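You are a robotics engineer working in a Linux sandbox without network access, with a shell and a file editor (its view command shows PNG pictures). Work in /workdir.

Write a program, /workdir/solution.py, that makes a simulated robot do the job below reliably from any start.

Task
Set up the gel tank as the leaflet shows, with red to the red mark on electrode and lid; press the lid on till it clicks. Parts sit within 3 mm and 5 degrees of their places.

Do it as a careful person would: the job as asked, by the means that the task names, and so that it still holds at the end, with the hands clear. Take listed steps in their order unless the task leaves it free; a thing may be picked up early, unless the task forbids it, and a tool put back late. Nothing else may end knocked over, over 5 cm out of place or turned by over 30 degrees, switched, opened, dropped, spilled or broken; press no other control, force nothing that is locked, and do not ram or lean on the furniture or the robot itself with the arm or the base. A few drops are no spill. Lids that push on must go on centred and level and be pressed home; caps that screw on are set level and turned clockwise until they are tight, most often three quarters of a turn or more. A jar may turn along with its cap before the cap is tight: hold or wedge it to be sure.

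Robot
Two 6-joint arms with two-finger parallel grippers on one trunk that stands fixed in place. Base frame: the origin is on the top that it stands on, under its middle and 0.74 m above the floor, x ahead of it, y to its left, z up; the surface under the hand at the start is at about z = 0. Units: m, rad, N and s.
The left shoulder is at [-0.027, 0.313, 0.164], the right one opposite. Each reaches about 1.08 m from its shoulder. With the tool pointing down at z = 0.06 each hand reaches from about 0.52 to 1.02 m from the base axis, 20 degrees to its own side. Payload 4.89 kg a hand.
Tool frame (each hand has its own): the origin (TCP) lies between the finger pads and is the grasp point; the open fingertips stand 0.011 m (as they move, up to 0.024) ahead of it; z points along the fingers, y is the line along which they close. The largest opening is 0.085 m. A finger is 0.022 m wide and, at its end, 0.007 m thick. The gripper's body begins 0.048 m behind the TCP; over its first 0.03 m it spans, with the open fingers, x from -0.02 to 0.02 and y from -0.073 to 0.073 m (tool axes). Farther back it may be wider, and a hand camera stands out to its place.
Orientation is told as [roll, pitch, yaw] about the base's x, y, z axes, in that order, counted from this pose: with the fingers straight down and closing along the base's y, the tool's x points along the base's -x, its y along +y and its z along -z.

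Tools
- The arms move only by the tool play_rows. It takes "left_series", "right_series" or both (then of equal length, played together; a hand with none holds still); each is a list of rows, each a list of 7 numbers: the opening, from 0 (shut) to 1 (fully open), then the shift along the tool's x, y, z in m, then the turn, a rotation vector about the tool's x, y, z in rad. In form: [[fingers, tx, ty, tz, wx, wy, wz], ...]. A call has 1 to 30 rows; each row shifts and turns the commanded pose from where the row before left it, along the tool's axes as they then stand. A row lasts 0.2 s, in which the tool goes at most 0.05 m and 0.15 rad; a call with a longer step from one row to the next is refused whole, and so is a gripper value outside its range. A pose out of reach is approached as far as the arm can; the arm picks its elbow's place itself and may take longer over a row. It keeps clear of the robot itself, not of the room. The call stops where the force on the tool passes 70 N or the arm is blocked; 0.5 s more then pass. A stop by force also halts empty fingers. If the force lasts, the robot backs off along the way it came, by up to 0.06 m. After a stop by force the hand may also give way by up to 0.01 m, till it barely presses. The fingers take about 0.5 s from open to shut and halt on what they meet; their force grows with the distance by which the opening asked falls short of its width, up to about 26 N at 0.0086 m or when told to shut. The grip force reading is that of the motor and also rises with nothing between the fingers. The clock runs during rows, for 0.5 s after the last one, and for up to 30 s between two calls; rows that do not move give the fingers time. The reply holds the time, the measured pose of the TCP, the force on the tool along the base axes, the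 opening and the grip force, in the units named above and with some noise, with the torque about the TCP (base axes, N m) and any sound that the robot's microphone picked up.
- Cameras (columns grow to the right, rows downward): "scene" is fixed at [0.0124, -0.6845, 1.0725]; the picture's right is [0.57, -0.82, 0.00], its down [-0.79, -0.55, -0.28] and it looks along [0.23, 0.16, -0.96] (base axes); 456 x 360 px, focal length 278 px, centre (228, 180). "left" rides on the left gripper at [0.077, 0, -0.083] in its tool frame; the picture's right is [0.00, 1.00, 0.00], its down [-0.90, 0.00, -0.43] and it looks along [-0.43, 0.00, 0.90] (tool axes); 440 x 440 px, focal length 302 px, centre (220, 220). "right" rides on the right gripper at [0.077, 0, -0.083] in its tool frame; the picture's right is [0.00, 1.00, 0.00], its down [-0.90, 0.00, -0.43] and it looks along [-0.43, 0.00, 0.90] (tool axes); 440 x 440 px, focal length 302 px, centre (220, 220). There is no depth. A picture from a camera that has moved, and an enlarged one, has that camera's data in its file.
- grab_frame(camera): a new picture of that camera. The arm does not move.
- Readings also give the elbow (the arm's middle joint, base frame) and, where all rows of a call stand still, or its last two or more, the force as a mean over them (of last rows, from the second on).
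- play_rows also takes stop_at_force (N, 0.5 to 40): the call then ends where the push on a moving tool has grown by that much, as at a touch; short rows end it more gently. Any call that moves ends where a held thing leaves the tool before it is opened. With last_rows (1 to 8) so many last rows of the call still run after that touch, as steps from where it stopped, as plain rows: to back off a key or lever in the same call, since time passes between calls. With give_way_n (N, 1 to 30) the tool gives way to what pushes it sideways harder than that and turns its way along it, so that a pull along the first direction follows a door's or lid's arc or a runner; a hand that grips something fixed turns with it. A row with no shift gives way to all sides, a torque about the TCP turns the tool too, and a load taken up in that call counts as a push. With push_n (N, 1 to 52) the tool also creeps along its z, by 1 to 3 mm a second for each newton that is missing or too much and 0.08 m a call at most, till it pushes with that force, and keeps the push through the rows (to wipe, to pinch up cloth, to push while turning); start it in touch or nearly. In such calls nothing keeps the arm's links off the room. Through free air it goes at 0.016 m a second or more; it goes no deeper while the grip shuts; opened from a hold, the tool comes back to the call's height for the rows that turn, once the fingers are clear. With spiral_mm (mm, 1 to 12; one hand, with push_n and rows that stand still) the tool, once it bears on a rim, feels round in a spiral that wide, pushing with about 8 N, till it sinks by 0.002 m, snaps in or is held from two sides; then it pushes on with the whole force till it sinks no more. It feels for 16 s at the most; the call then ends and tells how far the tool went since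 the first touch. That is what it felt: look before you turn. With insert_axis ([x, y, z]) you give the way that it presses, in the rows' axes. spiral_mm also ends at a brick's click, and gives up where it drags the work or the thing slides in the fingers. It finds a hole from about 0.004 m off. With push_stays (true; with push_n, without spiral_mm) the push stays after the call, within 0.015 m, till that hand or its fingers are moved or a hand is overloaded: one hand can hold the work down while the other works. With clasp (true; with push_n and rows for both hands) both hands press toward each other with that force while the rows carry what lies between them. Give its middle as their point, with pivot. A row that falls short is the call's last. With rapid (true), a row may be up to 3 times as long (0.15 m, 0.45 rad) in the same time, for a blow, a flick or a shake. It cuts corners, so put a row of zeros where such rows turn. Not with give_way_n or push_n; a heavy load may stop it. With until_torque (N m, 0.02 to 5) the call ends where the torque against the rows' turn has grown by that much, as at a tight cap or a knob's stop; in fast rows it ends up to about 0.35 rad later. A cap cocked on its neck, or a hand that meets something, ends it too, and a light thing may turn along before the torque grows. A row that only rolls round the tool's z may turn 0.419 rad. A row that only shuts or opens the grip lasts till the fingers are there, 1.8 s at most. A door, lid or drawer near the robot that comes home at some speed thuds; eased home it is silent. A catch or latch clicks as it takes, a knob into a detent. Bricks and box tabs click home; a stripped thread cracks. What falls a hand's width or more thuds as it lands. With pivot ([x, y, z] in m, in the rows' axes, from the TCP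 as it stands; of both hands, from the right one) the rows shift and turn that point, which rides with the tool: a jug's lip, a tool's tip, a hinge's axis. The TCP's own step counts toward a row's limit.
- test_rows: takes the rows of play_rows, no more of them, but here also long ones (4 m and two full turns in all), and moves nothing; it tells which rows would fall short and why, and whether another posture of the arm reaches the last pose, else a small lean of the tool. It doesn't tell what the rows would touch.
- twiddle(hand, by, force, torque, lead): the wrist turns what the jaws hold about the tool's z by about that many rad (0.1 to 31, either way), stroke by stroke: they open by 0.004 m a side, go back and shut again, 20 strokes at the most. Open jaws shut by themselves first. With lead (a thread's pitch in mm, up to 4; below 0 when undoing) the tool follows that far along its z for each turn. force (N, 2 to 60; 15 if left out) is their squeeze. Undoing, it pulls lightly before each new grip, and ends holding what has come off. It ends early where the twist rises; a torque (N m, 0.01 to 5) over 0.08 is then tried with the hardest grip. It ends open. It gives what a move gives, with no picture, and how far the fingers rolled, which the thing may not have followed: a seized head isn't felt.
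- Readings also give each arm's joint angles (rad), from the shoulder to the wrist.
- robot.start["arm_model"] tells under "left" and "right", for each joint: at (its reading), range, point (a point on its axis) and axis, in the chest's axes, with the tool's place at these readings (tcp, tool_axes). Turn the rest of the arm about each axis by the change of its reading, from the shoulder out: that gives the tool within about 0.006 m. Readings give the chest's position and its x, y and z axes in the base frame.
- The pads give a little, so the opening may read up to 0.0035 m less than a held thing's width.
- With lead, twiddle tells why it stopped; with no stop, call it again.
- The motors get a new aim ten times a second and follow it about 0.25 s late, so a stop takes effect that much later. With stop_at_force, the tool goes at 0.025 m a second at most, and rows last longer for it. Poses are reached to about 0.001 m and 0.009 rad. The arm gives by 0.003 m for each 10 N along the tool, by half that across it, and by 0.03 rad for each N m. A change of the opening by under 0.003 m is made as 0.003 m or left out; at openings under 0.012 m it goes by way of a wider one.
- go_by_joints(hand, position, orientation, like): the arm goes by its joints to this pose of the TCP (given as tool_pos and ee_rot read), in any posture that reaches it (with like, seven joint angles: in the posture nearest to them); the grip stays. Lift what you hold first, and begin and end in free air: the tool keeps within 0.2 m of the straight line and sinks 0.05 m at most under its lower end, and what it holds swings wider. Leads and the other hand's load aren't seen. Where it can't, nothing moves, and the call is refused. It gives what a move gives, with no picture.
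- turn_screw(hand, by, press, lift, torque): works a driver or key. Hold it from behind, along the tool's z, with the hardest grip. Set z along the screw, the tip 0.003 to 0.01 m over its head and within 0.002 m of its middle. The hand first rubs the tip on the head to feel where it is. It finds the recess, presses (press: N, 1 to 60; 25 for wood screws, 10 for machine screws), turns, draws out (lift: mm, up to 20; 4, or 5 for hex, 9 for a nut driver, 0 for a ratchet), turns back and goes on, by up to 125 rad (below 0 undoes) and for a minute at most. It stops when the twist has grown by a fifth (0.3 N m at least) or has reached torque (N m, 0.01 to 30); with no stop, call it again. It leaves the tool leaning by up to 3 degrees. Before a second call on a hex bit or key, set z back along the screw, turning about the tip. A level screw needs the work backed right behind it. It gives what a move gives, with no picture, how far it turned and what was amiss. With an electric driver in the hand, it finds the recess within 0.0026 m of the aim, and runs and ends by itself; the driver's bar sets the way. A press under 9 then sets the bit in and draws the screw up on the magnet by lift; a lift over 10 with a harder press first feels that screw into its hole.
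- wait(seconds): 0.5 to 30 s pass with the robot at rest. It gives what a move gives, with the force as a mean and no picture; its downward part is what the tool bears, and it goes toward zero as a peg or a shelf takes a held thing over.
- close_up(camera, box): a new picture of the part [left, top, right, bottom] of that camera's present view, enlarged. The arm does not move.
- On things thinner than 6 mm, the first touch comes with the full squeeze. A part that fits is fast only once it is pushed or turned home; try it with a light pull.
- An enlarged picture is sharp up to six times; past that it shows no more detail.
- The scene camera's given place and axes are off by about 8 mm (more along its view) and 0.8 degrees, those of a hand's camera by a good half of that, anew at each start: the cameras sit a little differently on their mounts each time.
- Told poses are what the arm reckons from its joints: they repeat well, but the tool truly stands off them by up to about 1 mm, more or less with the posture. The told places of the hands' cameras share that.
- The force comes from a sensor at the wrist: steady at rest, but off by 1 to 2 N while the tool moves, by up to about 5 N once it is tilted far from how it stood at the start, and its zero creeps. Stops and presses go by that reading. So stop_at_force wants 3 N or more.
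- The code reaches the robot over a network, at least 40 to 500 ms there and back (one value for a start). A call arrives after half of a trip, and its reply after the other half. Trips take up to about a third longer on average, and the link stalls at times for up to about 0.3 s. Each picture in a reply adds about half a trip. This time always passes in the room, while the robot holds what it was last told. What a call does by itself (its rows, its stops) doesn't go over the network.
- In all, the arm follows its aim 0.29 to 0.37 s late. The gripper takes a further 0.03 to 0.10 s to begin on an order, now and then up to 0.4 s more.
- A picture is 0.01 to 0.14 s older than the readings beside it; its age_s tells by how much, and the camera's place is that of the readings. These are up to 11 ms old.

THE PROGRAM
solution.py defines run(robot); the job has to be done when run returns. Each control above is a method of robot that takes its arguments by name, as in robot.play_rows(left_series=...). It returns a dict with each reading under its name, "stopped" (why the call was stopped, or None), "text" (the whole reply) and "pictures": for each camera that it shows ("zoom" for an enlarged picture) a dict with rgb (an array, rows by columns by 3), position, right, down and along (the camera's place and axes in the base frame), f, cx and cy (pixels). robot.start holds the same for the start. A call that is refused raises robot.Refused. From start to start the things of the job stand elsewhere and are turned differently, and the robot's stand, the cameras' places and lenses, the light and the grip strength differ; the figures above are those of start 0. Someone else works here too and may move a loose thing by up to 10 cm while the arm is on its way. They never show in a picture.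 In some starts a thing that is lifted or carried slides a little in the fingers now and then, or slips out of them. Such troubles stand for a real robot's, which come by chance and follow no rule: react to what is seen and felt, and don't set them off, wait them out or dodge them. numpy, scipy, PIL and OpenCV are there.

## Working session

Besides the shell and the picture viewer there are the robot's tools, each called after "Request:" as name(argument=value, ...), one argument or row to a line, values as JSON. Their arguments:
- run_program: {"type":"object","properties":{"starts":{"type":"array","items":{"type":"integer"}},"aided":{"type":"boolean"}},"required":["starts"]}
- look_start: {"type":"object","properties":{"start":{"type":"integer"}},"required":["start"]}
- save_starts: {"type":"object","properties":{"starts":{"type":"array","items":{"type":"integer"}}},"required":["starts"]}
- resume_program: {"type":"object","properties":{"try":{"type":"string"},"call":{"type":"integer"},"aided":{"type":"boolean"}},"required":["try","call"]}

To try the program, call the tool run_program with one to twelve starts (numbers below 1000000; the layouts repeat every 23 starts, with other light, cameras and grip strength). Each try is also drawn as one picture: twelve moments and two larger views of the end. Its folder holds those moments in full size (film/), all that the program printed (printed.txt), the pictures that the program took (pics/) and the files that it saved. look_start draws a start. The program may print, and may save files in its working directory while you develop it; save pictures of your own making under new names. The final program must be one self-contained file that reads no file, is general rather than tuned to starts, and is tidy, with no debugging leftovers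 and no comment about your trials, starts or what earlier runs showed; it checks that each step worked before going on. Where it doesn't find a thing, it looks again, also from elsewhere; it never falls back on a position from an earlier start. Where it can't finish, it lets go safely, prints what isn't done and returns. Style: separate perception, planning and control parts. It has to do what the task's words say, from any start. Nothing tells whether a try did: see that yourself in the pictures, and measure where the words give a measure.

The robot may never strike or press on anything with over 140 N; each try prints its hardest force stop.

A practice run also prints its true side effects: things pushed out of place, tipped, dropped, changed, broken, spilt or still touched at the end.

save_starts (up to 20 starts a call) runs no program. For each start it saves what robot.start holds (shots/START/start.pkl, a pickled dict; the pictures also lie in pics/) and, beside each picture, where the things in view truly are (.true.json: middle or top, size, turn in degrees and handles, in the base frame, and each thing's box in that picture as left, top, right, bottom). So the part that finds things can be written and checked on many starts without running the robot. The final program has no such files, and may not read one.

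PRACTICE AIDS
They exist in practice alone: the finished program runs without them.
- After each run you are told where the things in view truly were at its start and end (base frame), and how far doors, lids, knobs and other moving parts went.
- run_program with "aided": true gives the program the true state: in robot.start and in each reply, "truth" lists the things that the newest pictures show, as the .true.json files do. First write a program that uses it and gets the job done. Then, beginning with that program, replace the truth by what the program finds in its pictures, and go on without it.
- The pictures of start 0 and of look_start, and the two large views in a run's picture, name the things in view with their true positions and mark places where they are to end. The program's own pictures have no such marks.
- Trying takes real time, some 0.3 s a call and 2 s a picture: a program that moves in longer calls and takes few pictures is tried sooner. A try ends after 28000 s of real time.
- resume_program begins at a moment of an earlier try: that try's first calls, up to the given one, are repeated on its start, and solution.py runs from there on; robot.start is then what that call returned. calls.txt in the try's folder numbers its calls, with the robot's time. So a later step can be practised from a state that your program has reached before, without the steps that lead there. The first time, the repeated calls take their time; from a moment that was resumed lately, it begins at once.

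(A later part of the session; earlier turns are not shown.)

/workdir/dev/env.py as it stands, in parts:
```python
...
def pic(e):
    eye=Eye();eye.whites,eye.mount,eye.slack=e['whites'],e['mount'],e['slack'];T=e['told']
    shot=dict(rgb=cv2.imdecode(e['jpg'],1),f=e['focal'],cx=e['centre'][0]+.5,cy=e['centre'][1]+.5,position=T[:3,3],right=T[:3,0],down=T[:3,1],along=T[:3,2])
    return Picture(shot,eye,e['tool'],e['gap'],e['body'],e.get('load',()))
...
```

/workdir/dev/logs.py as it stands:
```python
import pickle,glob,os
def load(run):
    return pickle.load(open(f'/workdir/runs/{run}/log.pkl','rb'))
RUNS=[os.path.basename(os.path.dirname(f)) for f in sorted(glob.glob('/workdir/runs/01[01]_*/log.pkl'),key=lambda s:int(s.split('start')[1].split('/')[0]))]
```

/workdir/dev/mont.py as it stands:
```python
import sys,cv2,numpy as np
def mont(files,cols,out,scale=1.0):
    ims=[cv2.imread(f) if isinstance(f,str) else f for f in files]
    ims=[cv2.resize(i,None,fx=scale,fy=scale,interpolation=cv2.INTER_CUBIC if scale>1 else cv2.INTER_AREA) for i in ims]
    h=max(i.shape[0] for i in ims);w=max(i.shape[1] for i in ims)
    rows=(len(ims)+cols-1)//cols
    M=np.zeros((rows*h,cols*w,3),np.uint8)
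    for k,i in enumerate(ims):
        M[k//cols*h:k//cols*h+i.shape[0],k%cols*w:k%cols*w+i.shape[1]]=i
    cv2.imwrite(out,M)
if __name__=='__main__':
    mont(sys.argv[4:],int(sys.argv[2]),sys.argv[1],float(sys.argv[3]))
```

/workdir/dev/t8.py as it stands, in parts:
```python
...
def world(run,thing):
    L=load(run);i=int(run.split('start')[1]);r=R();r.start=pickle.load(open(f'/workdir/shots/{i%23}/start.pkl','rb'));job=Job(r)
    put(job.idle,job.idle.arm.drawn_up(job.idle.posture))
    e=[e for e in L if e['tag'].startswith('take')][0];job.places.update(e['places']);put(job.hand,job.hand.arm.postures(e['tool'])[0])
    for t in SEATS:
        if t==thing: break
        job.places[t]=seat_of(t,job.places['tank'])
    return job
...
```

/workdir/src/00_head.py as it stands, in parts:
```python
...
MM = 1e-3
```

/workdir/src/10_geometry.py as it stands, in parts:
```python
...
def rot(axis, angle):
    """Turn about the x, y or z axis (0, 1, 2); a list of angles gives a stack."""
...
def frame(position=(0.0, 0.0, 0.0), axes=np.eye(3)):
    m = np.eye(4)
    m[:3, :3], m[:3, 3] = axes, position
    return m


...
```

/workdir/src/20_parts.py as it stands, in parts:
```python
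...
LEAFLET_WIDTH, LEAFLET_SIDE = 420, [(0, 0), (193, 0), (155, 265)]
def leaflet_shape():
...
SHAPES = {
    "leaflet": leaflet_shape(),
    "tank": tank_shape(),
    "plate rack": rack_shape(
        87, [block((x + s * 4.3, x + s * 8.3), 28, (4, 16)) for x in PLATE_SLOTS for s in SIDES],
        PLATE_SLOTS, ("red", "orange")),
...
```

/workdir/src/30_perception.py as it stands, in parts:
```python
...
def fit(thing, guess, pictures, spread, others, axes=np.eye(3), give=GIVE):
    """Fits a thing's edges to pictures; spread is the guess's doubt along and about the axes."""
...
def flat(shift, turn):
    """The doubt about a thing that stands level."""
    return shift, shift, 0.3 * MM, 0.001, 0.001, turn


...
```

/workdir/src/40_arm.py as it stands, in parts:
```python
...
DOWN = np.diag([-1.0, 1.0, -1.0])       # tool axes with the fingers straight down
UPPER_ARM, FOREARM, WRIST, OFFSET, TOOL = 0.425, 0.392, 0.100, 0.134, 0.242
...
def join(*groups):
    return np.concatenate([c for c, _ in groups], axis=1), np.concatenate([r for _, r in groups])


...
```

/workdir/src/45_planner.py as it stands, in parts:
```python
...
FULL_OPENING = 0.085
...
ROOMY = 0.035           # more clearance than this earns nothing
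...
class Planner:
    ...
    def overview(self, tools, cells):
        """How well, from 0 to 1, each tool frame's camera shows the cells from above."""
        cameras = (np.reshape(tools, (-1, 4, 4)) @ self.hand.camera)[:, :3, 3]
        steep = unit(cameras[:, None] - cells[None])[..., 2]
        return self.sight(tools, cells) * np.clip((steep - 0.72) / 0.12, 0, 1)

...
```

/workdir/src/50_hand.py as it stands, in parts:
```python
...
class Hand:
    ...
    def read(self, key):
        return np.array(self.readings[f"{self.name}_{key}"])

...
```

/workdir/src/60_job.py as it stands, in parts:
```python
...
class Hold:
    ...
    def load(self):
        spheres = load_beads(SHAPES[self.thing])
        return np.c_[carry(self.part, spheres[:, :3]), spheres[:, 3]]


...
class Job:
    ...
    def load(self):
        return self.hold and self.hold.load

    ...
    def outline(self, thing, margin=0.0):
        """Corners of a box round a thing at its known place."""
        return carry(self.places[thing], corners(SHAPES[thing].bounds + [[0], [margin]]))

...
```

```bash
cd /workdir && cat src/40_arm.py && cat src/50_hand.py && cat dev/t23.py && cat dev/wrap.py
```

```text
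# ---------------------------------------------------------------------------
# Planning: the arms and what they must keep clear of
# ---------------------------------------------------------------------------

DOWN = np.diag([-1.0, 1.0, -1.0])       # tool axes with the fingers straight down
UPPER_ARM, FOREARM, WRIST, OFFSET, TOOL = 0.425, 0.392, 0.100, 0.134, 0.242


def beads(start, end, radius, count):
    """A capsule as a row of spheres (x, y, z, radius)."""
    return np.c_[np.linspace(start, end, count), np.full(count, radius)]


PALM = np.vstack([beads((0, 0, -0.26), (0, 0, -0.085), 0.041, 7),
                  beads((0.045, 0, -0.110), (0.080, 0, -0.100), 0.028, 2)])


def hand_beads(gap):
    """Spheres round the gripper and its camera, in the tool's frame."""
    links = [beads((0, s * (gap / 2 + 0.012), -0.025), (0, s * (gap / 4 + 0.031), -0.075), 0.020, 3)
             for s in SIDES]
    tips = [beads((x, s * (gap / 2 + 0.005), -0.005), (x, s * (gap / 2 + 0.004), finger_reach(gap) - 0.005),
                  0.005, 2) for s in SIDES for x in (-0.006, 0.006)]
    return np.vstack([PALM] + links + tips)


def finger_beads(gap, inset=0.0):
    """A finer model of the fingers for tight places; inset takes a layer off their pads."""
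    half, tip = gap / 2 / MM, finger_reach(gap) / MM
    pad = itertools.product(np.linspace(-11, 11, 5), (half + inset / MM, half + 7), (tip, tip - 9, tip - 18))
    outline = [(half + 14, tip - 16), (half + 21, tip - 38),
               *np.linspace((half + 27, tip - 50), (half / 4 + 60, -68), 4)]
    link = [(x, y, z) for x in np.linspace(-13, 13, 5) for y, z in outline]
    points = np.array([*pad, *link]) * MM
    return np.vstack([np.c_[points * (1, s, 1), np.zeros(len(points))] for s in SIDES])


def placed(spheres, frames):
    """Spheres that ride with each of the frames, as (centres, radii)."""
    frames = np.reshape(frames, (-1, 4, 4))
    return frames[:, None, :3, 3] + spheres[:, :3] @ frames[:, :3, :3].transpose(0, 2, 1), spheres[:, 3]


class Arm:
    """Kinematics of one arm; a posture is its six joint angles."""

    def __init__(self, hand, start):
        model = start["arm_model"][hand]
        self.hand = hand
        self.side = 1.0 if hand == "right" else -1.0
        self.shoulder = np.array(start["chest position"]) + model["point"][0]
        self.low, self.high = np.delete(np.array(model["range"]), 2, axis=0).T

    def _links(self, q):
        """Heading of the arm's plane; elbow, wrist and tool in that plane's axes."""
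        heading = rot(2, self.side * q[:, 0])
        pitch = rot(1, q[:, 1] + q[:, 2] - q[:, 3])
        elbow = UPPER_ARM * rot(1, q[:, 1])[:, :, 2]
        wrist = elbow + FOREARM * rot(1, q[:, 1] + q[:, 2])[:, :, 2]
        axes = (pitch @ rot(0, -self.side * (q[:, 4] - np.pi / 2))
                @ rot(2, -self.side * q[:, 5]) @ DOWN)
        tcp = wrist + (0, self.side * OFFSET, 0) + WRIST * pitch[:, :, 0] + TOOL * axes[:, :, 2]
        return heading, elbow, wrist, pitch[:, :, 0], tcp, axes

    def tools(self, q):
        """Tool frames of a list of postures."""
        heading, _, _, _, tcp, axes = self._links(np.atleast_2d(q))
        m = np.tile(np.eye(4), (len(tcp), 1, 1))
        m[:, :3, :3] = heading @ axes
        m[:, :3, 3] = self.shoulder + np.einsum("nij,nj->ni", heading, tcp)
        return m

    def postures(self, tools):
        """Postures for a list of tool frames; NaN where out of reach."""
        tools = np.array(tools).reshape(-1, 4, 4)
        w = tools[:, :3, 3] - TOOL * tools[:, :3, 2] - self.shoulder
        radius = np.hypot(w[:, 0], w[:, 1])
        with np.errstate(invalid="ignore", divide="ignore"):
            heading = wrap(np.arctan2(w[:, 1], w[:, 0]) - np.arcsin(self.side * OFFSET / radius))
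            m = rot(2, -heading) @ tools[:, :3, :3] @ DOWN
            pitch = np.arctan2(m[:, 0, 2], m[:, 2, 2])
            roll = -np.arcsin(np.clip(m[:, 1, 2], -1, 1))
            spin = np.arctan2(m[:, 1, 0], m[:, 1, 1])
            r = np.sqrt(radius ** 2 - OFFSET ** 2) - WRIST * np.cos(pitch)
            z = w[:, 2] + WRIST * np.sin(pitch)
            elbow = np.arccos((r * r + z * z - UPPER_ARM ** 2 - FOREARM ** 2)
                              / (2 * UPPER_ARM * FOREARM))
            lift = np.arctan2(r, z) - np.arctan2(FOREARM * np.sin(elbow),
                                                 UPPER_ARM + FOREARM * np.cos(elbow))
        return np.c_[self.side * heading, lift, elbow, lift + elbow - pitch,
                     np.pi / 2 - self.side * roll, -self.side * spin]

    @staticmethod
    def drawn_up(q):
        """The posture with the arm drawn up over its shoulder, without swinging it round."""
        lift, elbow = (-0.45, 1.6) if q[1] + q[2] > 0 else (-0.7, 0.35)
        return np.r_[q[0], lift, elbow, q[3] + lift + elbow - q[1] - q[2], q[4:]]

    def slack(self, q):
        """Angle left to the nearest joint limit or straight wrist; -1 out of reach."""
        room = np.minimum(q - self.low, self.high - q).min(axis=1)
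        room = np.minimum(room, np.pi / 2 - 0.3 - np.abs(q[:, 4] - np.pi / 2))
        return np.nan_to_num(room, nan=-1.0)

    def body(self, q, gap):
        """Spheres round the arm in each posture, by link."""
        hand = hand_beads(gap)
        heading, elbow, wrist, out, tcp, axes = self._links(np.atleast_2d(q))
        zero, side = np.zeros_like(elbow), np.array([0.0, self.side, 0.0])

        def capsule(start, end, radius, count):
            t = np.linspace(0, 1, count)[:, None]
            return start[:, None] * (1 - t) + end[:, None] * t, np.full(count, radius)

        links = {
            "foot": [capsule(zero - (0, 0, 0.11), zero + (0, 0, 0.025), 0.064, 5),
                     capsule(zero - (0, 0, 0.16), zero - (0, 0, 0.14), 0.078, 2)],
            "shoulder": [capsule(zero + 0.05 * side, zero + 0.165 * side, 0.064, 4),
                         capsule(zero + 0.13 * side, zero + 0.14 * side, 0.083, 2)],
            "upper": [capsule(0.1 * elbow + 0.138 * side, 0.92 * elbow + 0.138 * side, 0.059, 11),
                      capsule(elbow + 0.02 * side, elbow + 0.147 * side, 0.059, 4)],
            "fore": [capsule(0.9 * elbow + 0.1 * wrist + 0.007 * side,
                             0.07 * elbow + 0.93 * wrist + 0.007 * side, 0.042, 11)],
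            "wrist": [capsule(wrist - 0.013 * side, wrist + 0.127 * side, 0.042, 5),
                      capsule(wrist + OFFSET * side - 0.02 * out,
                              wrist + OFFSET * side + 0.07 * out, 0.042, 3)],
            "hand": [(tcp[:, None] + hand[:, :3] @ axes.transpose(0, 2, 1), hand[:, 3])],
        }
        return {name: (self.shoulder + np.concatenate([c for c, _ in rows], axis=1)
                       @ heading.transpose(0, 2, 1), np.concatenate([r for _, r in rows]))
                for name, rows in links.items()}


def join(*groups):
    return np.concatenate([c for c, _ in groups], axis=1), np.concatenate([r for _, r in groups])


def gap_between(a, b):
    """Least distance between two groups of spheres, for each posture."""
    square = ((a[0] ** 2).sum(-1)[:, :, None] + (b[0] ** 2).sum(-1)[:, None, :]
              - 2 * a[0] @ b[0].transpose(0, 2, 1))
    return (np.sqrt(np.maximum(square, 0)) - a[1][:, None] - b[1]).min(axis=(1, 2))


def gap_to_bench(group):
    return (group[0][..., 2] - group[1]).min(axis=1)


def gap_to_boxes(group, pose, boxes):
    """Least distance to boxes given in a frame, for each posture."""
    centres, least = carry(inverse(pose), group[0]).astype(np.float32), np.inf
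    for middle, half in np.float32(boxes):
        outside = np.maximum(np.abs(centres - middle) - half, 0)
        least = np.minimum(least, np.einsum("nmi,nmi->nm", outside, outside))
    return (np.sqrt(least) - group[1]).min(axis=1)


def gap_to_leaflet(group, pose):
    """Distance to the leaflet's stand, a prism with a sloping front."""
    p = carry(inverse(pose), group[0])
    front, back, top = np.array(LEAFLET_SIDE) * MM
    nearest, inside = np.inf, True
    for a, b in ((front, top), (top, back)):
        d, along = p[..., 1:] - a, b - a
        t = np.clip(d @ along / (along @ along), 0, 1)
        nearest = np.minimum(nearest, np.linalg.norm(d - t[..., None] * along, axis=-1))
        inside = inside & (d @ (-along[1], along[0]) < 0)
    across = np.abs(p[..., 0]) - LEAFLET_WIDTH * MM / 2
    section = np.where(inside, -nearest, nearest)
    distance = (np.hypot(np.maximum(section, 0), np.maximum(across, 0))
                + np.minimum(np.maximum(section, across), 0))
    return (distance - group[1]).min(axis=1)


# ---------------------------------------------------------------------------
# Control
# ---------------------------------------------------------------------------

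class Hand:
    """Drives one arm, and keeps track of the pose that it was last told."""

    def __init__(self, robot, name):
        self.robot, self.name, self.readings = robot, name, robot.start
        self.arm = Arm(name, robot.start)
        self.aim, self.opening, self.sounds = self.pose, self.gap, ""
        shot = robot.start["pictures"][name]
        self.camera = inverse(self.pose) @ camera_frame(shot)
        self.lens = shot["f"], np.array([shot["cx"], shot["cy"]])
        self.field = shot["cx"] / shot["f"]

    def read(self, key):
        return np.array(self.readings[f"{self.name}_{key}"])

    @property
    def pose(self):
        return frame(self.read("tool_pos"), Rotation.from_euler("xyz", self.read("ee_rot")).as_matrix() @ DOWN)

    @property
    def posture(self):
        return np.delete(self.read("joint angles"), 2)

    @property
    def gap(self):
        return float(self.read("finger_gap"))

    @property
    def force(self):
        return self.read("ft_force")

    def take_in(self, reply):
        """Keeps a reply's readings; returns why its call ended early, or None."""
        self.readings = reply
        self.sounds += str(reply.get("heard") or "")
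        return reply["stopped"] or ("out of reach" if "out of reach" in reply["text"] else None)

    def play(self, tools, **options):
        """Goes through the tool frames, one a row; returns why it stopped short, or None."""
        for first in range(0, len(tools), 30):
            batch = [self.aim] + list(tools[first:first + 30])
            steps = [inverse(a) @ b for a, b in zip(batch[:-1], batch[1:])]
            rows = [[min(self.opening / FULL_OPENING, 1.0), *step[:3, 3].tolist(),
                     *turn_vector(step[:3, :3]).tolist()] for step in steps]
            stopped = self.take_in(self.robot.play_rows(**{self.name + "_series": rows}, **options))
            self.follow_up(batch, stopped)
            if stopped:
                return stopped
        return None

    def follow_up(self, batch, stopped):
        """Works out where the aim now lies, from the rows and the measured pose."""
        pose, aim = self.pose, batch[-1]
        if stopped:
            line = [m for a, b in zip(batch[:-1], batch[1:]) for m in [a] + between(a, b, 0.0003, 0.004)]
            aim = min(line, key=lambda m: np.dot(apart(m, pose), (1.0, 0.1)))
        distance, angle = apart(aim, pose)
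        pressing = np.linalg.norm(self.force) > 6.0
        self.aim = pose if not pressing and (distance > 0.003 or angle > 0.025) else aim

    def line(self, goal, step=0.02, **options):
        return self.play(between(self.aim, goal, step, 0.1), **options)

    def follow(self, tools):
        frames = [self.aim]
        for tool in tools:
            frames += between(frames[-1], tool, 0.048, 0.145)
        return self.play(frames[1:] + frames[-1:])

    def true_up(self):
        """Takes out what the hand, in free air, stands off its aim."""
        goal, self.aim = self.aim, self.pose
        distance, angle = apart(goal, self.aim)
        return self.line(goal) if distance > 0.0003 or angle > 0.004 else None

    def set_opening(self, opening):
        self.opening = opening
        return self.play([self.aim] * 2)

    def wait(self, seconds=0.5):
        return self.take_in(self.robot.wait(seconds=seconds))

    def shoot(self, points=None):
        """A picture from the hand's camera; with points, an enlarged one of where they lie."""
        focal, centre = self.lens
        if points is not None:
            local = carry(inverse(self.pose @ self.camera), points)
            pixels = (centre + focal * local[:, :2] / np.maximum(local[:, 2:], 0.02)).clip(0, 2 * centre)
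            half = max(np.ptp(pixels, axis=0).max() / 2 + 25, 75)
            if half < 0.85 * centre.min():
                middle = ((pixels.min(axis=0) + pixels.max(axis=0)) / 2).clip(half, 2 * centre - half)
                box = np.r_[middle - half, middle + half].round().astype(int).tolist()
                return self.robot.close_up(camera=self.name, box=box)["pictures"]["zoom"]
        return self.robot.grab_frame(camera=self.name)["pictures"][self.name]
exec(open('/workdir/dev/t8.py').read().split("if __name__")[0])
runs={}
for d in sorted(glob.glob('/workdir/runs/01[3-7]_start*/log.pkl')):
    n=d.split('/')[-2];runs[int(n.split('start')[1])%23]=n
for k in sorted(runs)[int(sys.argv[1])::2]:
    out=[]
    for thing in SEATS:
        job=world(runs[k],thing);pl=job.planner;P=job.places
        out.append(describe(thing,P[thing],pl.move_to_seat(thing,P[thing])).replace(' d0',''))
    print(k,' | '.join(out),flush=True)


# ======================= development wrapper (not part of the final program) =======================
import pickle, sys, time, traceback
np.set_printoptions(precision=1, suppress=True, linewidth=200)
_N = {'gel tank': 'tank', 'gel carrier': 'carrier', 'black electrode plate': 'black electrode',
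      'red electrode plate': 'red electrode', 'purple well comb': 'purple comb', 'yellow well comb': 'yellow comb',
      'green well comb': 'green comb', 'safety lid': 'lid', 'gel tank leaflet': 'leaflet', 'casting gate': 'gate'}
_D = dict(log=[], truth=[], job=None, out=None, depth=0, t0=time.process_time(), dropped=set(), calls=0)


def _say(*a):
    j = _D['job']
    _D['out'].write('%6.1f ' % (j.hand.readings['clock'] if j else 0) + ' ' * _D['depth'] + ' '.join(str(x) for x in a) + '\n')
    _D['out'].flush()


def _err(thing, pose):
    mid = carry(pose, SHAPES[thing].bounds[0])
    c = [t for t in _D['truth'] if _N.get(t['name'], '?') in thing and 'rack' not in thing]
    if not c: return ''
    t = min(c, key=lambda t: np.linalg.norm(t['centre'] - mid))
    return 'err %s yaw %.1f/%s tilt %.1f/%s' % ((mid - t['centre']) * 1e3, np.degrees(yaw_of(pose)), t['yaw'],
                                               np.degrees(np.arccos(np.clip(pose[2, 2], -1, 1))), t['tilt'])


class _Spy:
    def __init__(self, robot): self._r = robot

    def __getattr__(self, k):
        v = getattr(self._r, k)
        if not callable(v) or k == 'Refused': return v

        def call(**kw):
            o = v(**kw); _D['calls'] += 1
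            if k in ('grab_frame', 'close_up'): _D['truth'] = o.get('truth', [])
            if o.get('stopped') or o.get('heard') or 'out of reach' in o.get('text', ''):
                h = _D['job'].hand.name
                _say('  #%d' % _D['calls'], k, 'STOP' if o.get('stopped') else '', str(o.get('stopped'))[:110] if o.get('stopped') else 'OUT OF REACH' if not o.get('heard') else '',
                     o.get('heard') or '', 'F', np.array(o[h + '_ft_force']), 'gap', o[h + '_finger_gap'])
            return o
        return call


def _trace(cls, name, show=lambda a, r: ''):
    f = getattr(cls, name)

    def g(self, *a, **k):
        _say('>', name, *[x for x in a if isinstance(x, str)], '#%d' % _D['calls']); _D['depth'] += 1
        try:
            r = f(self, *a, **k)
            s = show(a, r)
            if s: _say('=', s)
            return r
        except (Setback, Stuck) as e:
            if not hasattr(e, 'told'): _say('!!', type(e).__name__, e); e.told = 1
            raise
        finally:
            _D['depth'] -= 1
    setattr(cls, name, g)


def _move(a, r):
    m, direct = r; j = _D['job']; sh = SHAPES[a[0]]
    return 'direct %s pinch %d merit %.3f drop %s tilt %.0f/%.0f tip %s' % (
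        direct, sh.pinches.index(m.pinch), m.merit, m.drop, np.degrees(np.arccos(-(j.places[a[0]] @ m.grasp)[2, 2].clip(-1, 1))),
        np.degrees(np.arccos(-(m.goal @ m.grasp)[2, 2].clip(-1, 1))), carry(m.grasp, (0, 0, finger_reach(m.pinch.width))) * 1e3)


for _n in ('survey', 'shift', 'take', 'insert', 'set_down', 'put_back', 'search_for', 'inspect', 'press', 'withdraw', 'feel_for_floor', 'check_from_above', 'check_tank'):
    if hasattr(Job, _n): _trace(Job, _n)
_trace(Job, 'plan', _move)
_trace(Job, 'lower', lambda a, r: 'height %.1f' % (r * 1e3))
_trace(Job, 'check_closely', lambda a, r: str(r))
_trace(Job, 'calibrate', lambda a, r: '%s mount %s %s %s' % (r, _D['job'].scene.eye.mount[:3, 3] * 1e3, turn_vector(_D['job'].scene.eye.mount[:3, :3]) * 1e3, _err('tank', _D['job'].places['tank'])))
_trace(Scene, 'hunt', lambda a, r: str(r))
_blocker = Planner.blocker


def _b(self, thing):
    r = _blocker(self, thing)
    if r: _say('BLOCKER of', thing, r)
    return r


Planner.blocker = _b
_accept, _in_hand, _picture, _travel, _sits, _fill = Scene.accept, Scene.in_hand, Job.picture, Job.travel, Scene.sits, Scene.fill_rack


def _a(self, thing, s, *a):
    old = self.places.get(thing); r = _accept(self, thing, s, *a)
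    _say('accept' if r else 'REJECT', thing, '%.2f/%d' % (s.support, s.count),
         'moved %.1fmm %.1fdeg' % tuple(np.array(apart(old, s.pose)) * (1e3, 57.3)) if old is not None else 'at %s' % (s.pose[:3, 3] * 1e3), _err(thing, s.pose))
    return r


def _i(self, thing, pinch, guess, pictures):
    s = _in_hand(self, thing, pinch, guess, pictures); d = inverse(guess) @ s.pose; m = SHAPES[thing].bounds[0]
    _say('in hand', thing, '%.2f/%d' % (s.support, s.count), 'shift', (carry(d, m) - m) * 1e3, np.degrees(turn_vector(d[:3, :3])), _err(thing, s.pose))
    return s


def _p(self, points=None, **k):
    p = _picture(self, points, **k); f = sys._getframe(1); tags = []
    while f and len(tags) < 6:
        if f.f_code.co_name not in ('g', '<genexpr>', 'look_round', 'do', 'run'): tags.append(f.f_code.co_name)
        f = f.f_back
    _D['log'].append(dict(tag='<'.join(tags[:3]), jpg=cv2.imencode('.png', p.rgb)[1], focal=p.focal, centre=p.centre, told=p.told, tool=p.tool, gap=p.gap, body=p.body, load=p.load,
                          truth=_D['truth'], places=dict(self.places), seated=list(self.scene.seated), clock=self.hand.readings['clock'], call=_D['calls'],
                          hold=self.hold and (self.hold.thing, self.hold.part), mount=p.eye.mount, whites=list(p.eye.whites), slack=p.eye.slack))
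    _say('pic', len(_D['log']) - 1, tags[0])
    return p


def _t(self, goal):
    if self.hold and ('tank ' + self.hold.thing) in FORCED and 'tank' not in _D['dropped']:
        _D['dropped'].add('tank'); rs = np.random.default_rng(int(abs(self.focus[0]) * 1e6)); a = rs.uniform(0, 6.3)
        _say('FORCED WRONG TANK'); self.scene.note('tank', frame((.08 * np.cos(a), .08 * np.sin(a), 0)) @ self.places['tank'] @ turned(2, rs.normal(0, .2)))
    if self.hold and self.hold.thing in FORCED and self.hold.thing not in _D['dropped']:
        _D['dropped'].add(self.hold.thing); path = self.planner.path(goal, self.load)
        rs = np.random.default_rng(int(abs(self.focus[0]) * 1e6) + len(_D['dropped']))
        k = int(len(path) * rs.uniform(0, 1))
        _say('FORCED DROP', self.hold.thing, k, 'of', len(path), path[k][:3, 3] * 1e3)
        frames = [self.hand.aim]
        for tool in path[:k + 1]: frames += between(frames[-1], tool, 0.048, 0.145)
        if len(frames) > 3: self.hand.play(frames[1:-2])
        self.hand.opening = self.hold.pinch.width + 0.015; self.hand.play(frames[-2:] + frames[-1:] * 2)
        self.hand.set_opening(0.0); self.guard(None)
    r = _travel(self, goal)
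    if not r: _say('NO TRAVEL to', goal[:3, 3] * 1e3, 'from', self.hand.pose[:3, 3] * 1e3)
    return r


def _s(self, thing):
    r = _sits(self, thing); m = SHAPES[thing].bounds[0]; seat = seat_of(thing, self.places['tank'])
    _say('sits' if r else 'NOT SEATED', thing, (carry(inverse(seat) @ self.places[thing], m) - m) * 1e3)
    return r


def _f(self, rack, pictures):
    old = self.places[rack]; r = _fill(self, rack, pictures)
    _say('fill', rack, r, (self.places[rack] - old)[:3, 3] * 1e3, [(k[:5], round(fit(k, self.places[k], pictures, flat(.001, .01), self.besides(k)).support, 2), _err(k, self.places[k])[:22]) for k in RACKS[rack][2] if r])
    return r


Scene.accept, Scene.in_hand, Job.picture, Job.travel, Scene.sits, Scene.fill_rack = _a, _i, _p, _t, _s, _f
_init = Job.__init__


def _new(self, robot):
    _init(self, robot); _D['job'] = self


Job.__init__ = _new
_run = run


def run(robot):
    _D['out'] = open('trace.txt', 'w')
    FORCED[:] = CHOOSE(np.random.default_rng(int(abs(robot.start['pictures']['scene']['position'][0]) * 1e6)))
    try:
        _run(_Spy(robot))
        T = _D['truth']; tank = [t for t in T if t['name'] == 'gel tank']
        if tank:
            base = flat_frame(*tank[0]['centre'][:2], np.radians(tank[0]['yaw']))
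            _say('END', [(_N.get(t['name']), (carry(inverse(base), t['centre']) * 1e3).round().tolist(), (t['yaw'] - tank[0]['yaw'] + 90) % 180 - 90, t['tilt']) for t in T if 'leaflet' not in t['name']])
    except Exception:
        _say(traceback.format_exc()); print(traceback.format_exc()[-600:])
    finally:
        _say('cpu %.0f calls %d pics %d' % (time.process_time() - _D['t0'], _D['calls'], len(_D['log'])))
        pickle.dump(_D['log'], open('log.pkl', 'wb'))


FORCED = []
```

```bash
cd /workdir && cat dev/t8.py | head -50; sed -n 1,40p dev/leaf2.py
```

```text
# offline: planner on parts that lie on the bench, in scenes logged by real runs
UPTO=60;exec(open('/workdir/dev/env.py').read())
class R: pass
def put(h,q):
    h.readings=dict(h.readings);h.readings[h.name+'_joint angles']=np.insert(q,2,0);h.aim=h.arm.tools(q)[0]
def world(run,thing):
    L=load(run);i=int(run.split('start')[1]);r=R();r.start=pickle.load(open(f'/workdir/shots/{i%23}/start.pkl','rb'));job=Job(r)
    put(job.idle,job.idle.arm.drawn_up(job.idle.posture))
    e=[e for e in L if e['tag'].startswith('take')][0];job.places.update(e['places']);put(job.hand,job.hand.arm.postures(e['tool'])[0])
    for t in SEATS:
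        if t==thing: break
        job.places[t]=seat_of(t,job.places['tank'])
    return job
def describe(thing,pose,m):
    if not m: return 'NONE'
    sh=SHAPES[thing];tl=lambda T:np.degrees(np.arccos(-(T@m.grasp)[2,2].clip(-1,1)))
    return '#%d m%.0f d%.0f t%.0f/%.0f'%(sh.pinches.index(m.pinch),m.merit*1e3,m.drop*1e3,tl(pose),tl(m.goal))
if __name__=='__main__':
  rs=np.random.default_rng(int(sys.argv[3]) if len(sys.argv)>3 else 0)
  for run in eval(sys.argv[1]):
    for thing in eval(sys.argv[2]):
        job=world(run,thing);pl=job.planner;P=job.places;sh=SHAPES[thing];out=[]
        home=P[thing];a,b=P[thing][:3,3],P['tank'][:3,3]
        for k in range(3):
            t0=time.time();c=pl.stopovers(thing,a+(b-a)*rs.uniform(0,1),lambda p:np.ones(len(p),bool));c=[p for p in c if abs(p[2,2])<.5];pose=c[rs.integers(8)];P[thing]=pose
            m=pl.move_to_seat(thing,pose);s=describe(thing,pose,m)
            if not m:
                m=pl.move_to_stopover(thing,pose,home,lambda p:np.linalg.norm(p[:,:2]-pose[:2,3],axis=1)<.3);s='VIA '+describe(thing,pose,m)
                if m: s+=' -> '+describe(thing,m.goal,pl.move_to_seat(thing,m.goal))
            out.append(s+' (%.0fs)'%(time.time()-t0))
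        print(run,thing,' | '.join(out),flush=True)
UPTO=45;exec(open('/workdir/dev/env.py').read())
ims=[]
for r in RUNS:
    L=load(r);eye=Eye();eye.whites,eye.mount,tank=pickle.load(open(f'/workdir/dev/cal_{r}.pkl','rb'))
    T=[e for e in L if e['tag']=='calib'][0]['places']['leaflet']
    U,V=np.meshgrid(np.linspace(-.21,.21,420),np.linspace(1,0,300))
    W=carry(T,np.dstack([U,V*.155,V*.265]));n=T[:3,:3]@unit(np.array([0,-.265,.155]))
    best=np.zeros(U.shape);im=np.zeros(U.shape+(3,),'u1')
    for e in L:
        if e['cam']=='scene': continue
        p=picture(e,eye);px,d=p.project(W)
        q=(unit(p.camera[:3,3]-W)@n)*(p.focal/d)**2*(d>.03)
        ok=np.isfinite(sample(p.channel('light'),px))&(q>best)
        im[ok]=cv2.remap(p.rgb[...,::-1].copy(),px.astype('f4'),None,cv2.INTER_CUBIC)[ok];best[ok]=q[ok]
    cv2.putText(im,r[4:],(300,20),0,.6,(0,0,255),2);ims.append(im)
mont(ims,4,'/workdir/dev/m.png')
```

```bash
cd /workdir && export OMP_NUM_THREADS=1 OPENBLAS_NUM_THREADS=1 && cat > dev/t34.py <<'E'
# which lookouts can see each thing, per layout, with the leaflet known
exec(open('/workdir/dev/t8.py').read().split("if __name__")[0])
runs={}
for d in sorted(glob.glob('/workdir/runs/01[3-8]_start*/log.pkl')):
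    n=d.split('/')[-2];runs[int(n.split('start')[1])%23]=n
for k in sorted(runs):
    job=world(runs[k],'red electrode');pl=job.planner;P=job.places;arm=pl.arm
    tools = np.array([
            frame(arm.shoulder * (1, 1, 0) + rot(2, heading) @ (reach, arm.side * OFFSET, 0.43),
                  rot(2, heading + spin) @ rot(1, pitch) @ DOWN)
            for heading, reach, spin, pitch in itertools.product(
                np.radians(np.arange(-125, 126, 25)), (0.30, 0.45, 0.60), (0.0, 1.4, -1.4, 2.8, -2.8), (0.45, 0.2))])
    room=pl.room(tools,FULL_OPENING);out=[]
    for t in ('tank','plate rack','comb rack','lid','carrier'):
        ov=pl.overview(tools,job.outline(t)).mean(axis=1)
        out.append('%s d%.2f n%d/%d best %.2f/%.2f'%(t[:5],np.linalg.norm(P[t][:2,3]-job.focus[:2]),(ov[room>ROOMY]>.8).sum(),(ov[room>.012]>.8).sum(),ov[room>ROOMY].max(),ov[room>.012].max()))
    print(k,(room>ROOMY).sum(),' | '.join(out),flush=True)
E
python3 dev/t34.py
```

```text
0 242 tank d0.18 n22/22 best 1.00/1.00 | plate d0.27 n45/45 best 1.00/1.00 | comb  d0.31 n53/53 best 1.00/1.00 | lid d0.37 n30/30 best 1.00/1.00 | carri d0.14 n31/32 best 1.00/1.00
1 109 tank d0.15 n22/22 best 1.00/1.00 | plate d0.27 n41/44 best 1.00/1.00 | comb  d0.30 n5/17 best 1.00/1.00 | lid d0.38 n2/10 best 1.00/1.00 | carri d0.16 n53/60 best 1.00/1.00
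2 191 tank d0.31 n27/27 best 1.00/1.00 | plate d0.32 n51/51 best 1.00/1.00 | comb  d0.43 n40/62 best 1.00/1.00 | lid d0.33 n38/44 best 1.00/1.00 | carri d0.18 n60/62 best 1.00/1.00
3 107 tank d0.13 n22/24 best 1.00/1.00 | plate d0.38 n40/41 best 1.00/1.00 | comb  d0.20 n12/19 best 1.00/1.00 | lid d0.15 n15/24 best 1.00/1.00 | carri d0.45 n43/51 best 1.00/1.00
4 178 tank d0.16 n26/27 best 1.00/1.00 | plate d0.33 n46/46 best 1.00/1.00 | comb  d0.24 n23/23 best 1.00/1.00 | lid d0.17 n26/27 best 1.00/1.00 | carri d0.49 n34/43 best 1.00/1.00
5 254 tank d0.20 n12/12 best 1.00/1.00 | plate d0.19 n63/63 best 1.00/1.00 | comb  d0.45 n6/6 best 1.00/1.00 | lid d0.59 n0/0 best 0.60/0.60 | carri d0.34 n45/46 best 1.00/1.00
6 204 tank d0.18 n25/25 best 1.00/1.00 | plate d0.42 n51/51 best 1.00/1.00 | comb  d0.20 n47/61 best 1.00/1.00 | lid d0.21 n28/30 best 1.00/1.00 | carri d0.40 n37/37 best 1.00/1.00
7 243 tank d0.14 n29/29 best 1.00/1.00 | plate d0.28 n50/50 best 1.00/1.00 | comb  d0.33 n61/61 best 1.00/1.00 | lid d0.40 n29/29 best 1.00/1.00 | carri d0.42 n40/47 best 1.00/1.00
8 171 tank d0.09 n30/31 best 1.00/1.00 | plate d0.27 n45/45 best 1.00/1.00 | comb  d0.31 n23/23 best 1.00/1.00 | lid d0.33 n20/20 best 1.00/1.00 | carri d0.20 n64/65 best 1.00/1.00
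9 127 tank d0.09 n39/40 best 1.00/1.00 | plate d0.32 n42/43 best 1.00/1.00 | comb  d0.25 n20/21 best 1.00/1.00 | lid d0.36 n13/23 best 1.00/1.00 | carri d0.49 n28/40 best 1.00/1.00
10 244 tank d0.29 n30/30 best 1.00/1.00 | plate d0.20 n51/51 best 1.00/1.00 | comb  d0.49 n60/60 best 1.00/1.00 | lid d0.49 n29/29 best 1.00/1.00 | carri d0.35 n37/40 best 1.00/1.00
11 243 tank d0.25 n24/24 best 1.00/1.00 | plate d0.18 n38/38 best 1.00/1.00 | comb  d0.39 n57/57 best 1.00/1.00 | lid d0.37 n42/42 best 1.00/1.00 | carri d0.13 n62/62 best 1.00/1.00
12 141 tank d0.06 n39/39 best 1.00/1.00 | plate d0.27 n41/46 best 1.00/1.00 | comb  d0.30 n30/31 best 1.00/1.00 | lid d0.45 n12/12 best 1.00/1.00 | carri d0.23 n56/61 best 1.00/1.00
13 188 tank d0.18 n23/23 best 1.00/1.00 | plate d0.15 n50/50 best 1.00/1.00 | comb  d0.43 n37/61 best 1.00/1.00 | lid d0.41 n39/45 best 1.00/1.00 | carri d0.26 n22/27 best 1.00/1.00
14 147 tank d0.04 n36/37 best 1.00/1.00 | plate d0.29 n46/48 best 1.00/1.00 | comb  d0.28 n30/31 best 1.00/1.00 | lid d0.35 n19/24 best 1.00/1.00 | carri d0.28 n47/47 best 1.00/1.00
15 240 tank d0.32 n29/29 best 1.00/1.00 | plate d0.21 n50/50 best 1.00/1.00 | comb  d0.57 n61/61 best 1.00/1.00 | lid d0.55 n24/24 best 1.00/1.00 | carri d0.36 n37/39 best 1.00/1.00
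16 92 tank d0.12 n30/30 best 1.00/1.00 | plate d0.28 n41/44 best 1.00/1.00 | comb  d0.30 n5/20 best 1.00/1.00 | lid d0.24 n5/26 best 1.00/1.00 | carri d0.14 n39/56 best 1.00/1.00
17 152 tank d0.12 n27/28 best 1.00/1.00 | plate d0.33 n46/46 best 1.00/1.00 | comb  d0.24 n19/20 best 1.00/1.00 | lid d0.24 n17/20 best 1.00/1.00 | carri d0.32 n57/58 best 1.00/1.00
18 223 tank d0.18 n7/7 best 1.00/1.00 | plate d0.22 n63/63 best 1.00/1.00 | comb  d0.41 n7/7 best 1.00/1.00 | lid d0.43 n8/8 best 1.00/1.00 | carri d0.22 n58/59 best 1.00/1.00
19 132 tank d0.20 n26/26 best 1.00/1.00 | plate d0.16 n41/42 best 1.00/1.00 | comb  d0.42 n20/21 best 1.00/1.00 | lid d0.39 n19/25 best 1.00/1.00 | carri d0.19 n52/55 best 1.00/1.00
20 254 tank d0.04 n17/17 best 1.00/1.00 | plate d0.32 n63/63 best 1.00/1.00 | comb  d0.42 n6/6 best 1.00/1.00 | lid d0.25 n10/10 best 1.00/1.00 | carri d0.24 n59/60 best 1.00/1.00
21 138 tank d0.16 n35/37 best 1.00/1.00 | plate d0.29 n45/46 best 1.00/1.00 | comb  d0.30 n20/20 best 1.00/1.00 | lid d0.17 n22/26 best 1.00/1.00 | carri d0.32 n61/62 best 1.00/1.00
22 131 tank d0.10 n26/30 best 1.00/1.00 | plate d0.24 n44/45 best 1.00/1.00 | comb  d0.37 n17/18 best 1.00/1.00 | lid d0.49 n6/6 best 1.00/1.00 | carri d0.15 n59/62 best 1.00/1.00
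```

```bash
cd /workdir && export OMP_NUM_THREADS=1 OPENBLAS_NUM_THREADS=1 && cat > dev/t35.py <<'E'
# support of the leaflet's edges for other top corners, in pictures with the learnt mount
UPTO=60;exec(open('/workdir/dev/env.py').read())
sets=[]
for d in sorted(glob.glob('/workdir/runs/02[01]_start*/log.pkl')):
    L=load(d.split('/')[-2]);last=[e for e in L if e['slack']<=MM]
    if not last: continue
    ps=[]
    for e in L:
        if e['tag'].startswith('roam'):
            e=dict(e,mount=last[0]['mount'],slack=MM);ps.append(pic(e))
    sets.append((d.split('/')[-2],last[-1]['places']['leaflet'],ps[:8]))
for z in (255,260,265,270):
    row=[]
    for y in (135,140,145,150,155,160):
        LEAFLET_SIDE[2]=(y,z);SHAPES['leaflet']=leaflet_shape()
        row.append(np.mean([fit('leaflet',T,ps,flat(.002,.01),{}).support for n,T,ps in sets[::2]]))
    print(z,np.round(row,3).tolist(),flush=True)
E
python3 dev/t35.py
```

```text
255 [0.431, 0.442, 0.44, 0.484, 0.589, 0.542]
260 [0.434, 0.441, 0.463, 0.564, 0.625, 0.494]
265 [0.438, 0.44, 0.47, 0.622, 0.549, 0.486]
270 [0.434, 0.458, 0.584, 0.629, 0.515, 0.481]
numpy/_core/fromnumeric.py:3860: RuntimeWarning: Mean of empty slice.
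  return _methods._mean(a, axis=axis, dtype=dtype,
numpy/_core/_methods.py:144: RuntimeWarning: invalid value encountered in scalar divide
  ret = ret.dtype.type(ret / rcount)
```

```bash
cd /workdir && export OMP_NUM_THREADS=1 OPENBLAS_NUM_THREADS=1 && cp -r src old/src_ctx9 && cat dev/sub.py && sed -i 's/for z in (255,260,265,270)/for z in (261,263,265,267)/; s/for y in (135,140,145,150,155,160)/for y in (148,150,151,152,153,154)/' dev/t35.py && python3 dev/t35.py; cut -c1-220 runs/021_start137/trace.txt | grep -n -A45 "> shift yellow" | head -120
```

```text
def sub(path, old, new, count=1):
    path='/workdir/src/'+path
    s=open(path).read()
    assert s.count(old)>=1, (path, old)
    assert count!=1 or s.count(old)==1, ('many', path, old)
    open(path,'w').write(s.replace(old,new))
261 [0.516, 0.575, 0.605, 0.616, 0.631, 0.632]
263 [0.538, 0.597, 0.617, 0.637, 0.638, 0.621]
265 [0.587, 0.622, 0.63, 0.638, 0.626, 0.602]
267 [0.617, 0.631, 0.64, 0.627, 0.61, 0.561]
199: 348.6 > shift yellow comb #200
200- 348.6  > plan yellow comb #200
201- 348.6   = direct True pinch 0 merit 0.072 drop 0.0 tilt 0/0 tip [ 0.  -0.  21.5]
202- 348.6  > take yellow comb #200
203- 353.0   pic 55 take
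204- 353.0   accept yellow comb 0.90/51 moved 1.4mm 0.3deg err [-0.9  3.5 -0. ] yaw 45.0/45.0 tilt 0.0/0
205- 362.7  > insert #208
206- 365.2   pic 56 hover
207- 365.2   pic 57 hover
208- 365.2   in hand yellow comb 0.64/82 shift [2.  1.2 3.5] [ 0.3 -0.   0.1] err [-3.7  2.9  5. ] yaw 88.2/88.0 tilt 0.3/1
209- 367.1   accept tank 0.90/64 moved 0.2mm 0.0deg err [-0.9  2.8  0.1] yaw 88.3/88.0 tilt 0.0/0
210- 367.1   > lower #212
211- 369.2      #215 play_rows STOP stopped in row 19 (left hand): the force on the tool changed by as much as was asked; the commanded pose now l  F [ 0.2 -0.7  1.2] gap 0.0048
212- 373.7    = height 27.7
213- 376.6   pic 58 hover
214- 376.6   pic 59 hover
215- 376.6   in hand yellow comb 0.57/82 shift [-0.2  0.9  1.3] [-0.1 -0.1  0.2] err [-4.6  2.9  7.2] yaw 88.4/88.0 tilt 0.3/1
216- 378.6   accept tank 0.93/64 moved 0.1mm 0.0deg err [-1.   2.8  0.1] yaw 88.2/88.0 tilt 0.0/0
217- 378.6   > lower #220
218- 380.6      #223 play_rows STOP stopped in row 18 (left hand): the force on the tool changed by as much as was asked; the commanded pose now l  F [-0.4 -0.3  1.8] gap 0.0048
219- 385.1    = height 29.1
220- 387.9   pic 60 hover
221- 387.9   pic 61 hover
222- 387.9   in hand yellow comb 0.64/80 shift [ 0.7 -2.5 -6.5] [1.8 0.2 1.1] err [-1.4  3.3  0.9] yaw 89.0/88.0 tilt 1.9/1
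223- 389.8   accept tank 0.89/64 moved 0.2mm 0.0deg err [-0.9  2.6  0.1] yaw 88.3/88.0 tilt 0.0/0
224- 389.8   > lower #228
225- 391.9      #231 play_rows STOP stopped in row 23 (left hand): the force on the tool changed by as much as was asked; the commanded pose now l  F [-0.1 -0.2  1.1] gap 0.0048
226- 397.2    = height 6.1
227- 399.0   > check_tank #232
228- 401.0    pic 62 look
229- 404.2    pic 63 look
230- 404.2    accept tank 0.63/184 moved 0.5mm 0.0deg err [-1.4  2.8 -0.2] yaw 88.2/88.0 tilt 0.0/0
231- 408.4   pic 64 hover
232- 408.4   pic 65 hover
233- 408.4   in hand yellow comb 0.65/81 shift [ 0.1  0.2 -0.1] [0.1 0.  0.2] err [-1.9  3.6  0. ] yaw 88.6/87.0 tilt 0.0/1
234- 410.4   accept tank 0.90/64 moved 0.4mm 0.0deg err [-1.   2.6 -0.1] yaw 88.2/88.0 tilt 0.0/0
235- 410.4   > lower #240
236- 412.4      #243 play_rows STOP stopped in row 26 (left hand): the force on the tool changed by as much as was asked; the commanded pose now l  F [ 0.1  0.1 -0.1] gap 0.0051
237- 418.4    = height 6.3
238- 421.5   pic 66 hover
239- 421.5   pic 67 hover
240- 421.5   in hand yellow comb 0.62/72 shift [ 0.3 -0.1  0.7] [ 0.1 -0.   0. ] err [-2.   3.8  0.4] yaw 88.1/86.0 tilt 0.1/1
241- 423.4   accept tank 0.92/64 moved 0.3mm 0.0deg err [-0.8  2.8  0. ] yaw 88.3/88.0 tilt 0.0/0
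242- 423.4   > lower #248
243- 425.4      #251 play_rows STOP stopped in row 25 (left hand): the force on the tool changed by as much as was asked; the commanded pose now l  F [ 0.  -0.9  0.7] gap 0.0048
244- 431.2    = height 9.6
--
280: 495.3 > shift yellow comb #291
281- 495.3  > plan yellow comb #291
282- 495.3   = direct True pinch 0 merit 0.072 drop 0.0 tilt 0/0 tip [ 0.  -0.  21.5]
283- 495.3  > take yellow comb #291
284- 499.4   pic 79 take
285- 499.4   accept yellow comb 0.87/52 moved 0.3mm 0.2deg err [-0.4  2.2 -0.9] yaw 45.2/45.0 tilt 0.0/0
286- 509.2  > insert #299
287- 511.7   pic 80 hover
288- 511.7   pic 81 hover
289- 511.7   in hand yellow comb 0.54/82 shift [ 2.2 -0.9  0.5] [-0.2 -0.   0.1] err [-1.7  3.1 -0.7] yaw 88.5/88.0 tilt 0.2/0
290- 513.7   accept tank 0.90/64 moved 0.2mm 0.0deg err [-0.3  2.7 -0. ] yaw 88.2/88.0 tilt 0.0/0
291- 513.7   > lower #303
292- 515.7      #306 play_rows STOP stopped in row 29 (left hand): the force on the tool changed by as much as was asked; the commanded pose now l  F [-0.2 -0.8  1.4] gap 0.0048
293- 522.2    = height -0.0
294- 526.4  pic 82 shift
295- 526.4  accept yellow comb 0.91/47 moved 1.5mm 0.6deg err [-0.8  3.  -1.4] yaw 87.8/88.0 tilt 0.5/0
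296- 526.4  sits yellow comb [ 0.3  0.5 -1.4]
297- 526.4 > shift green comb #310
298- 526.4  > plan green comb #310
299- 526.4   = direct True pinch 0 merit 0.068 drop 0.0 tilt 0/0 tip [ 0.  -0.  21.5]
300- 526.4  > take green comb #310
301- 531.5   pic 83 take
302- 531.5   accept green comb 0.85/50 moved 1.2mm 0.4deg err [-0.8  2.9 -0. ] yaw 44.9/45.0 tilt 0.0/0
303- 541.4  > insert #318
304- 544.5   pic 84 hover
305- 544.5   pic 85 hover
306- 544.5   in hand green comb 0.52/82 shift [ 2.2 -2.  -0.1] [-1.  -0.1 -0.1] err [-0.5  2.9 -0.1] yaw 88.0/88.0 tilt 1.1/0
307- 546.5   accept tank 0.83/63 moved 0.2mm 0.0deg err [-0.3  2.5  0. ] yaw 88.2/88.0 tilt 0.0/0
308- 546.5   > lower #322
309- 548.5      #325 play_rows STOP stopped in row 27 (left hand): the force on the tool changed by as much as was asked; the commanded pose now l  F [-0.5 -1.2  0.2] gap 0.0048
310- 554.5    = height 5.3
311- 557.5   pic 86 hover
312- 557.5   pic 87 hover
313- 557.5   in hand green comb 0.53/81 shift [ 0.1 -0.1 -0.6] [ 0.1 -0.1  0.1] err [-0.2  3.2 -1.1] yaw 88.5/89.0 tilt 0.5/2
314- 559.5   accept tank 0.82/70 moved 0.6mm 0.1deg err [-0.8  2.5  0. ] yaw 88.1/88.0 tilt 0.0/0
315- 559.5   > lower #330
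316- 561.6      #333 play_rows STOP stopped in row 28 (left hand): the force on the tool changed by as much as was asked; the commanded pose now l  F [-0.5 -0.5  3. ] gap 0.0048
317- 567.8    = height -0.4
318- 572.0  pic 88 shift
319- 572.0  accept green comb 0.90/47 moved 1.3mm 0.7deg err [-0.3  3.  -1.2] yaw 88.1/88.0 tilt 0.7/0
320- 572.0  sits green comb [-0.6  0.5 -1.2]
321- 572.0 > inspect #337
322- 572.0  > check_tank #337
323- 574.5   pic 89 look
324- 576.8   pic 90 look
325- 576.8   accept tank 0.84/281 moved 0.1mm 0.0deg err [-0.8  2.5 -0. ] yaw 88.1/88.0 tilt 0.0/0
numpy/_core/fromnumeric.py:3860: RuntimeWarning: Mean of empty slice.
  return _methods._mean(a, axis=axis, dtype=dtype,
numpy/_core/_methods.py:144: RuntimeWarning: invalid value encountered in scalar divide
  ret = ret.dtype.type(ret / rcount)
```

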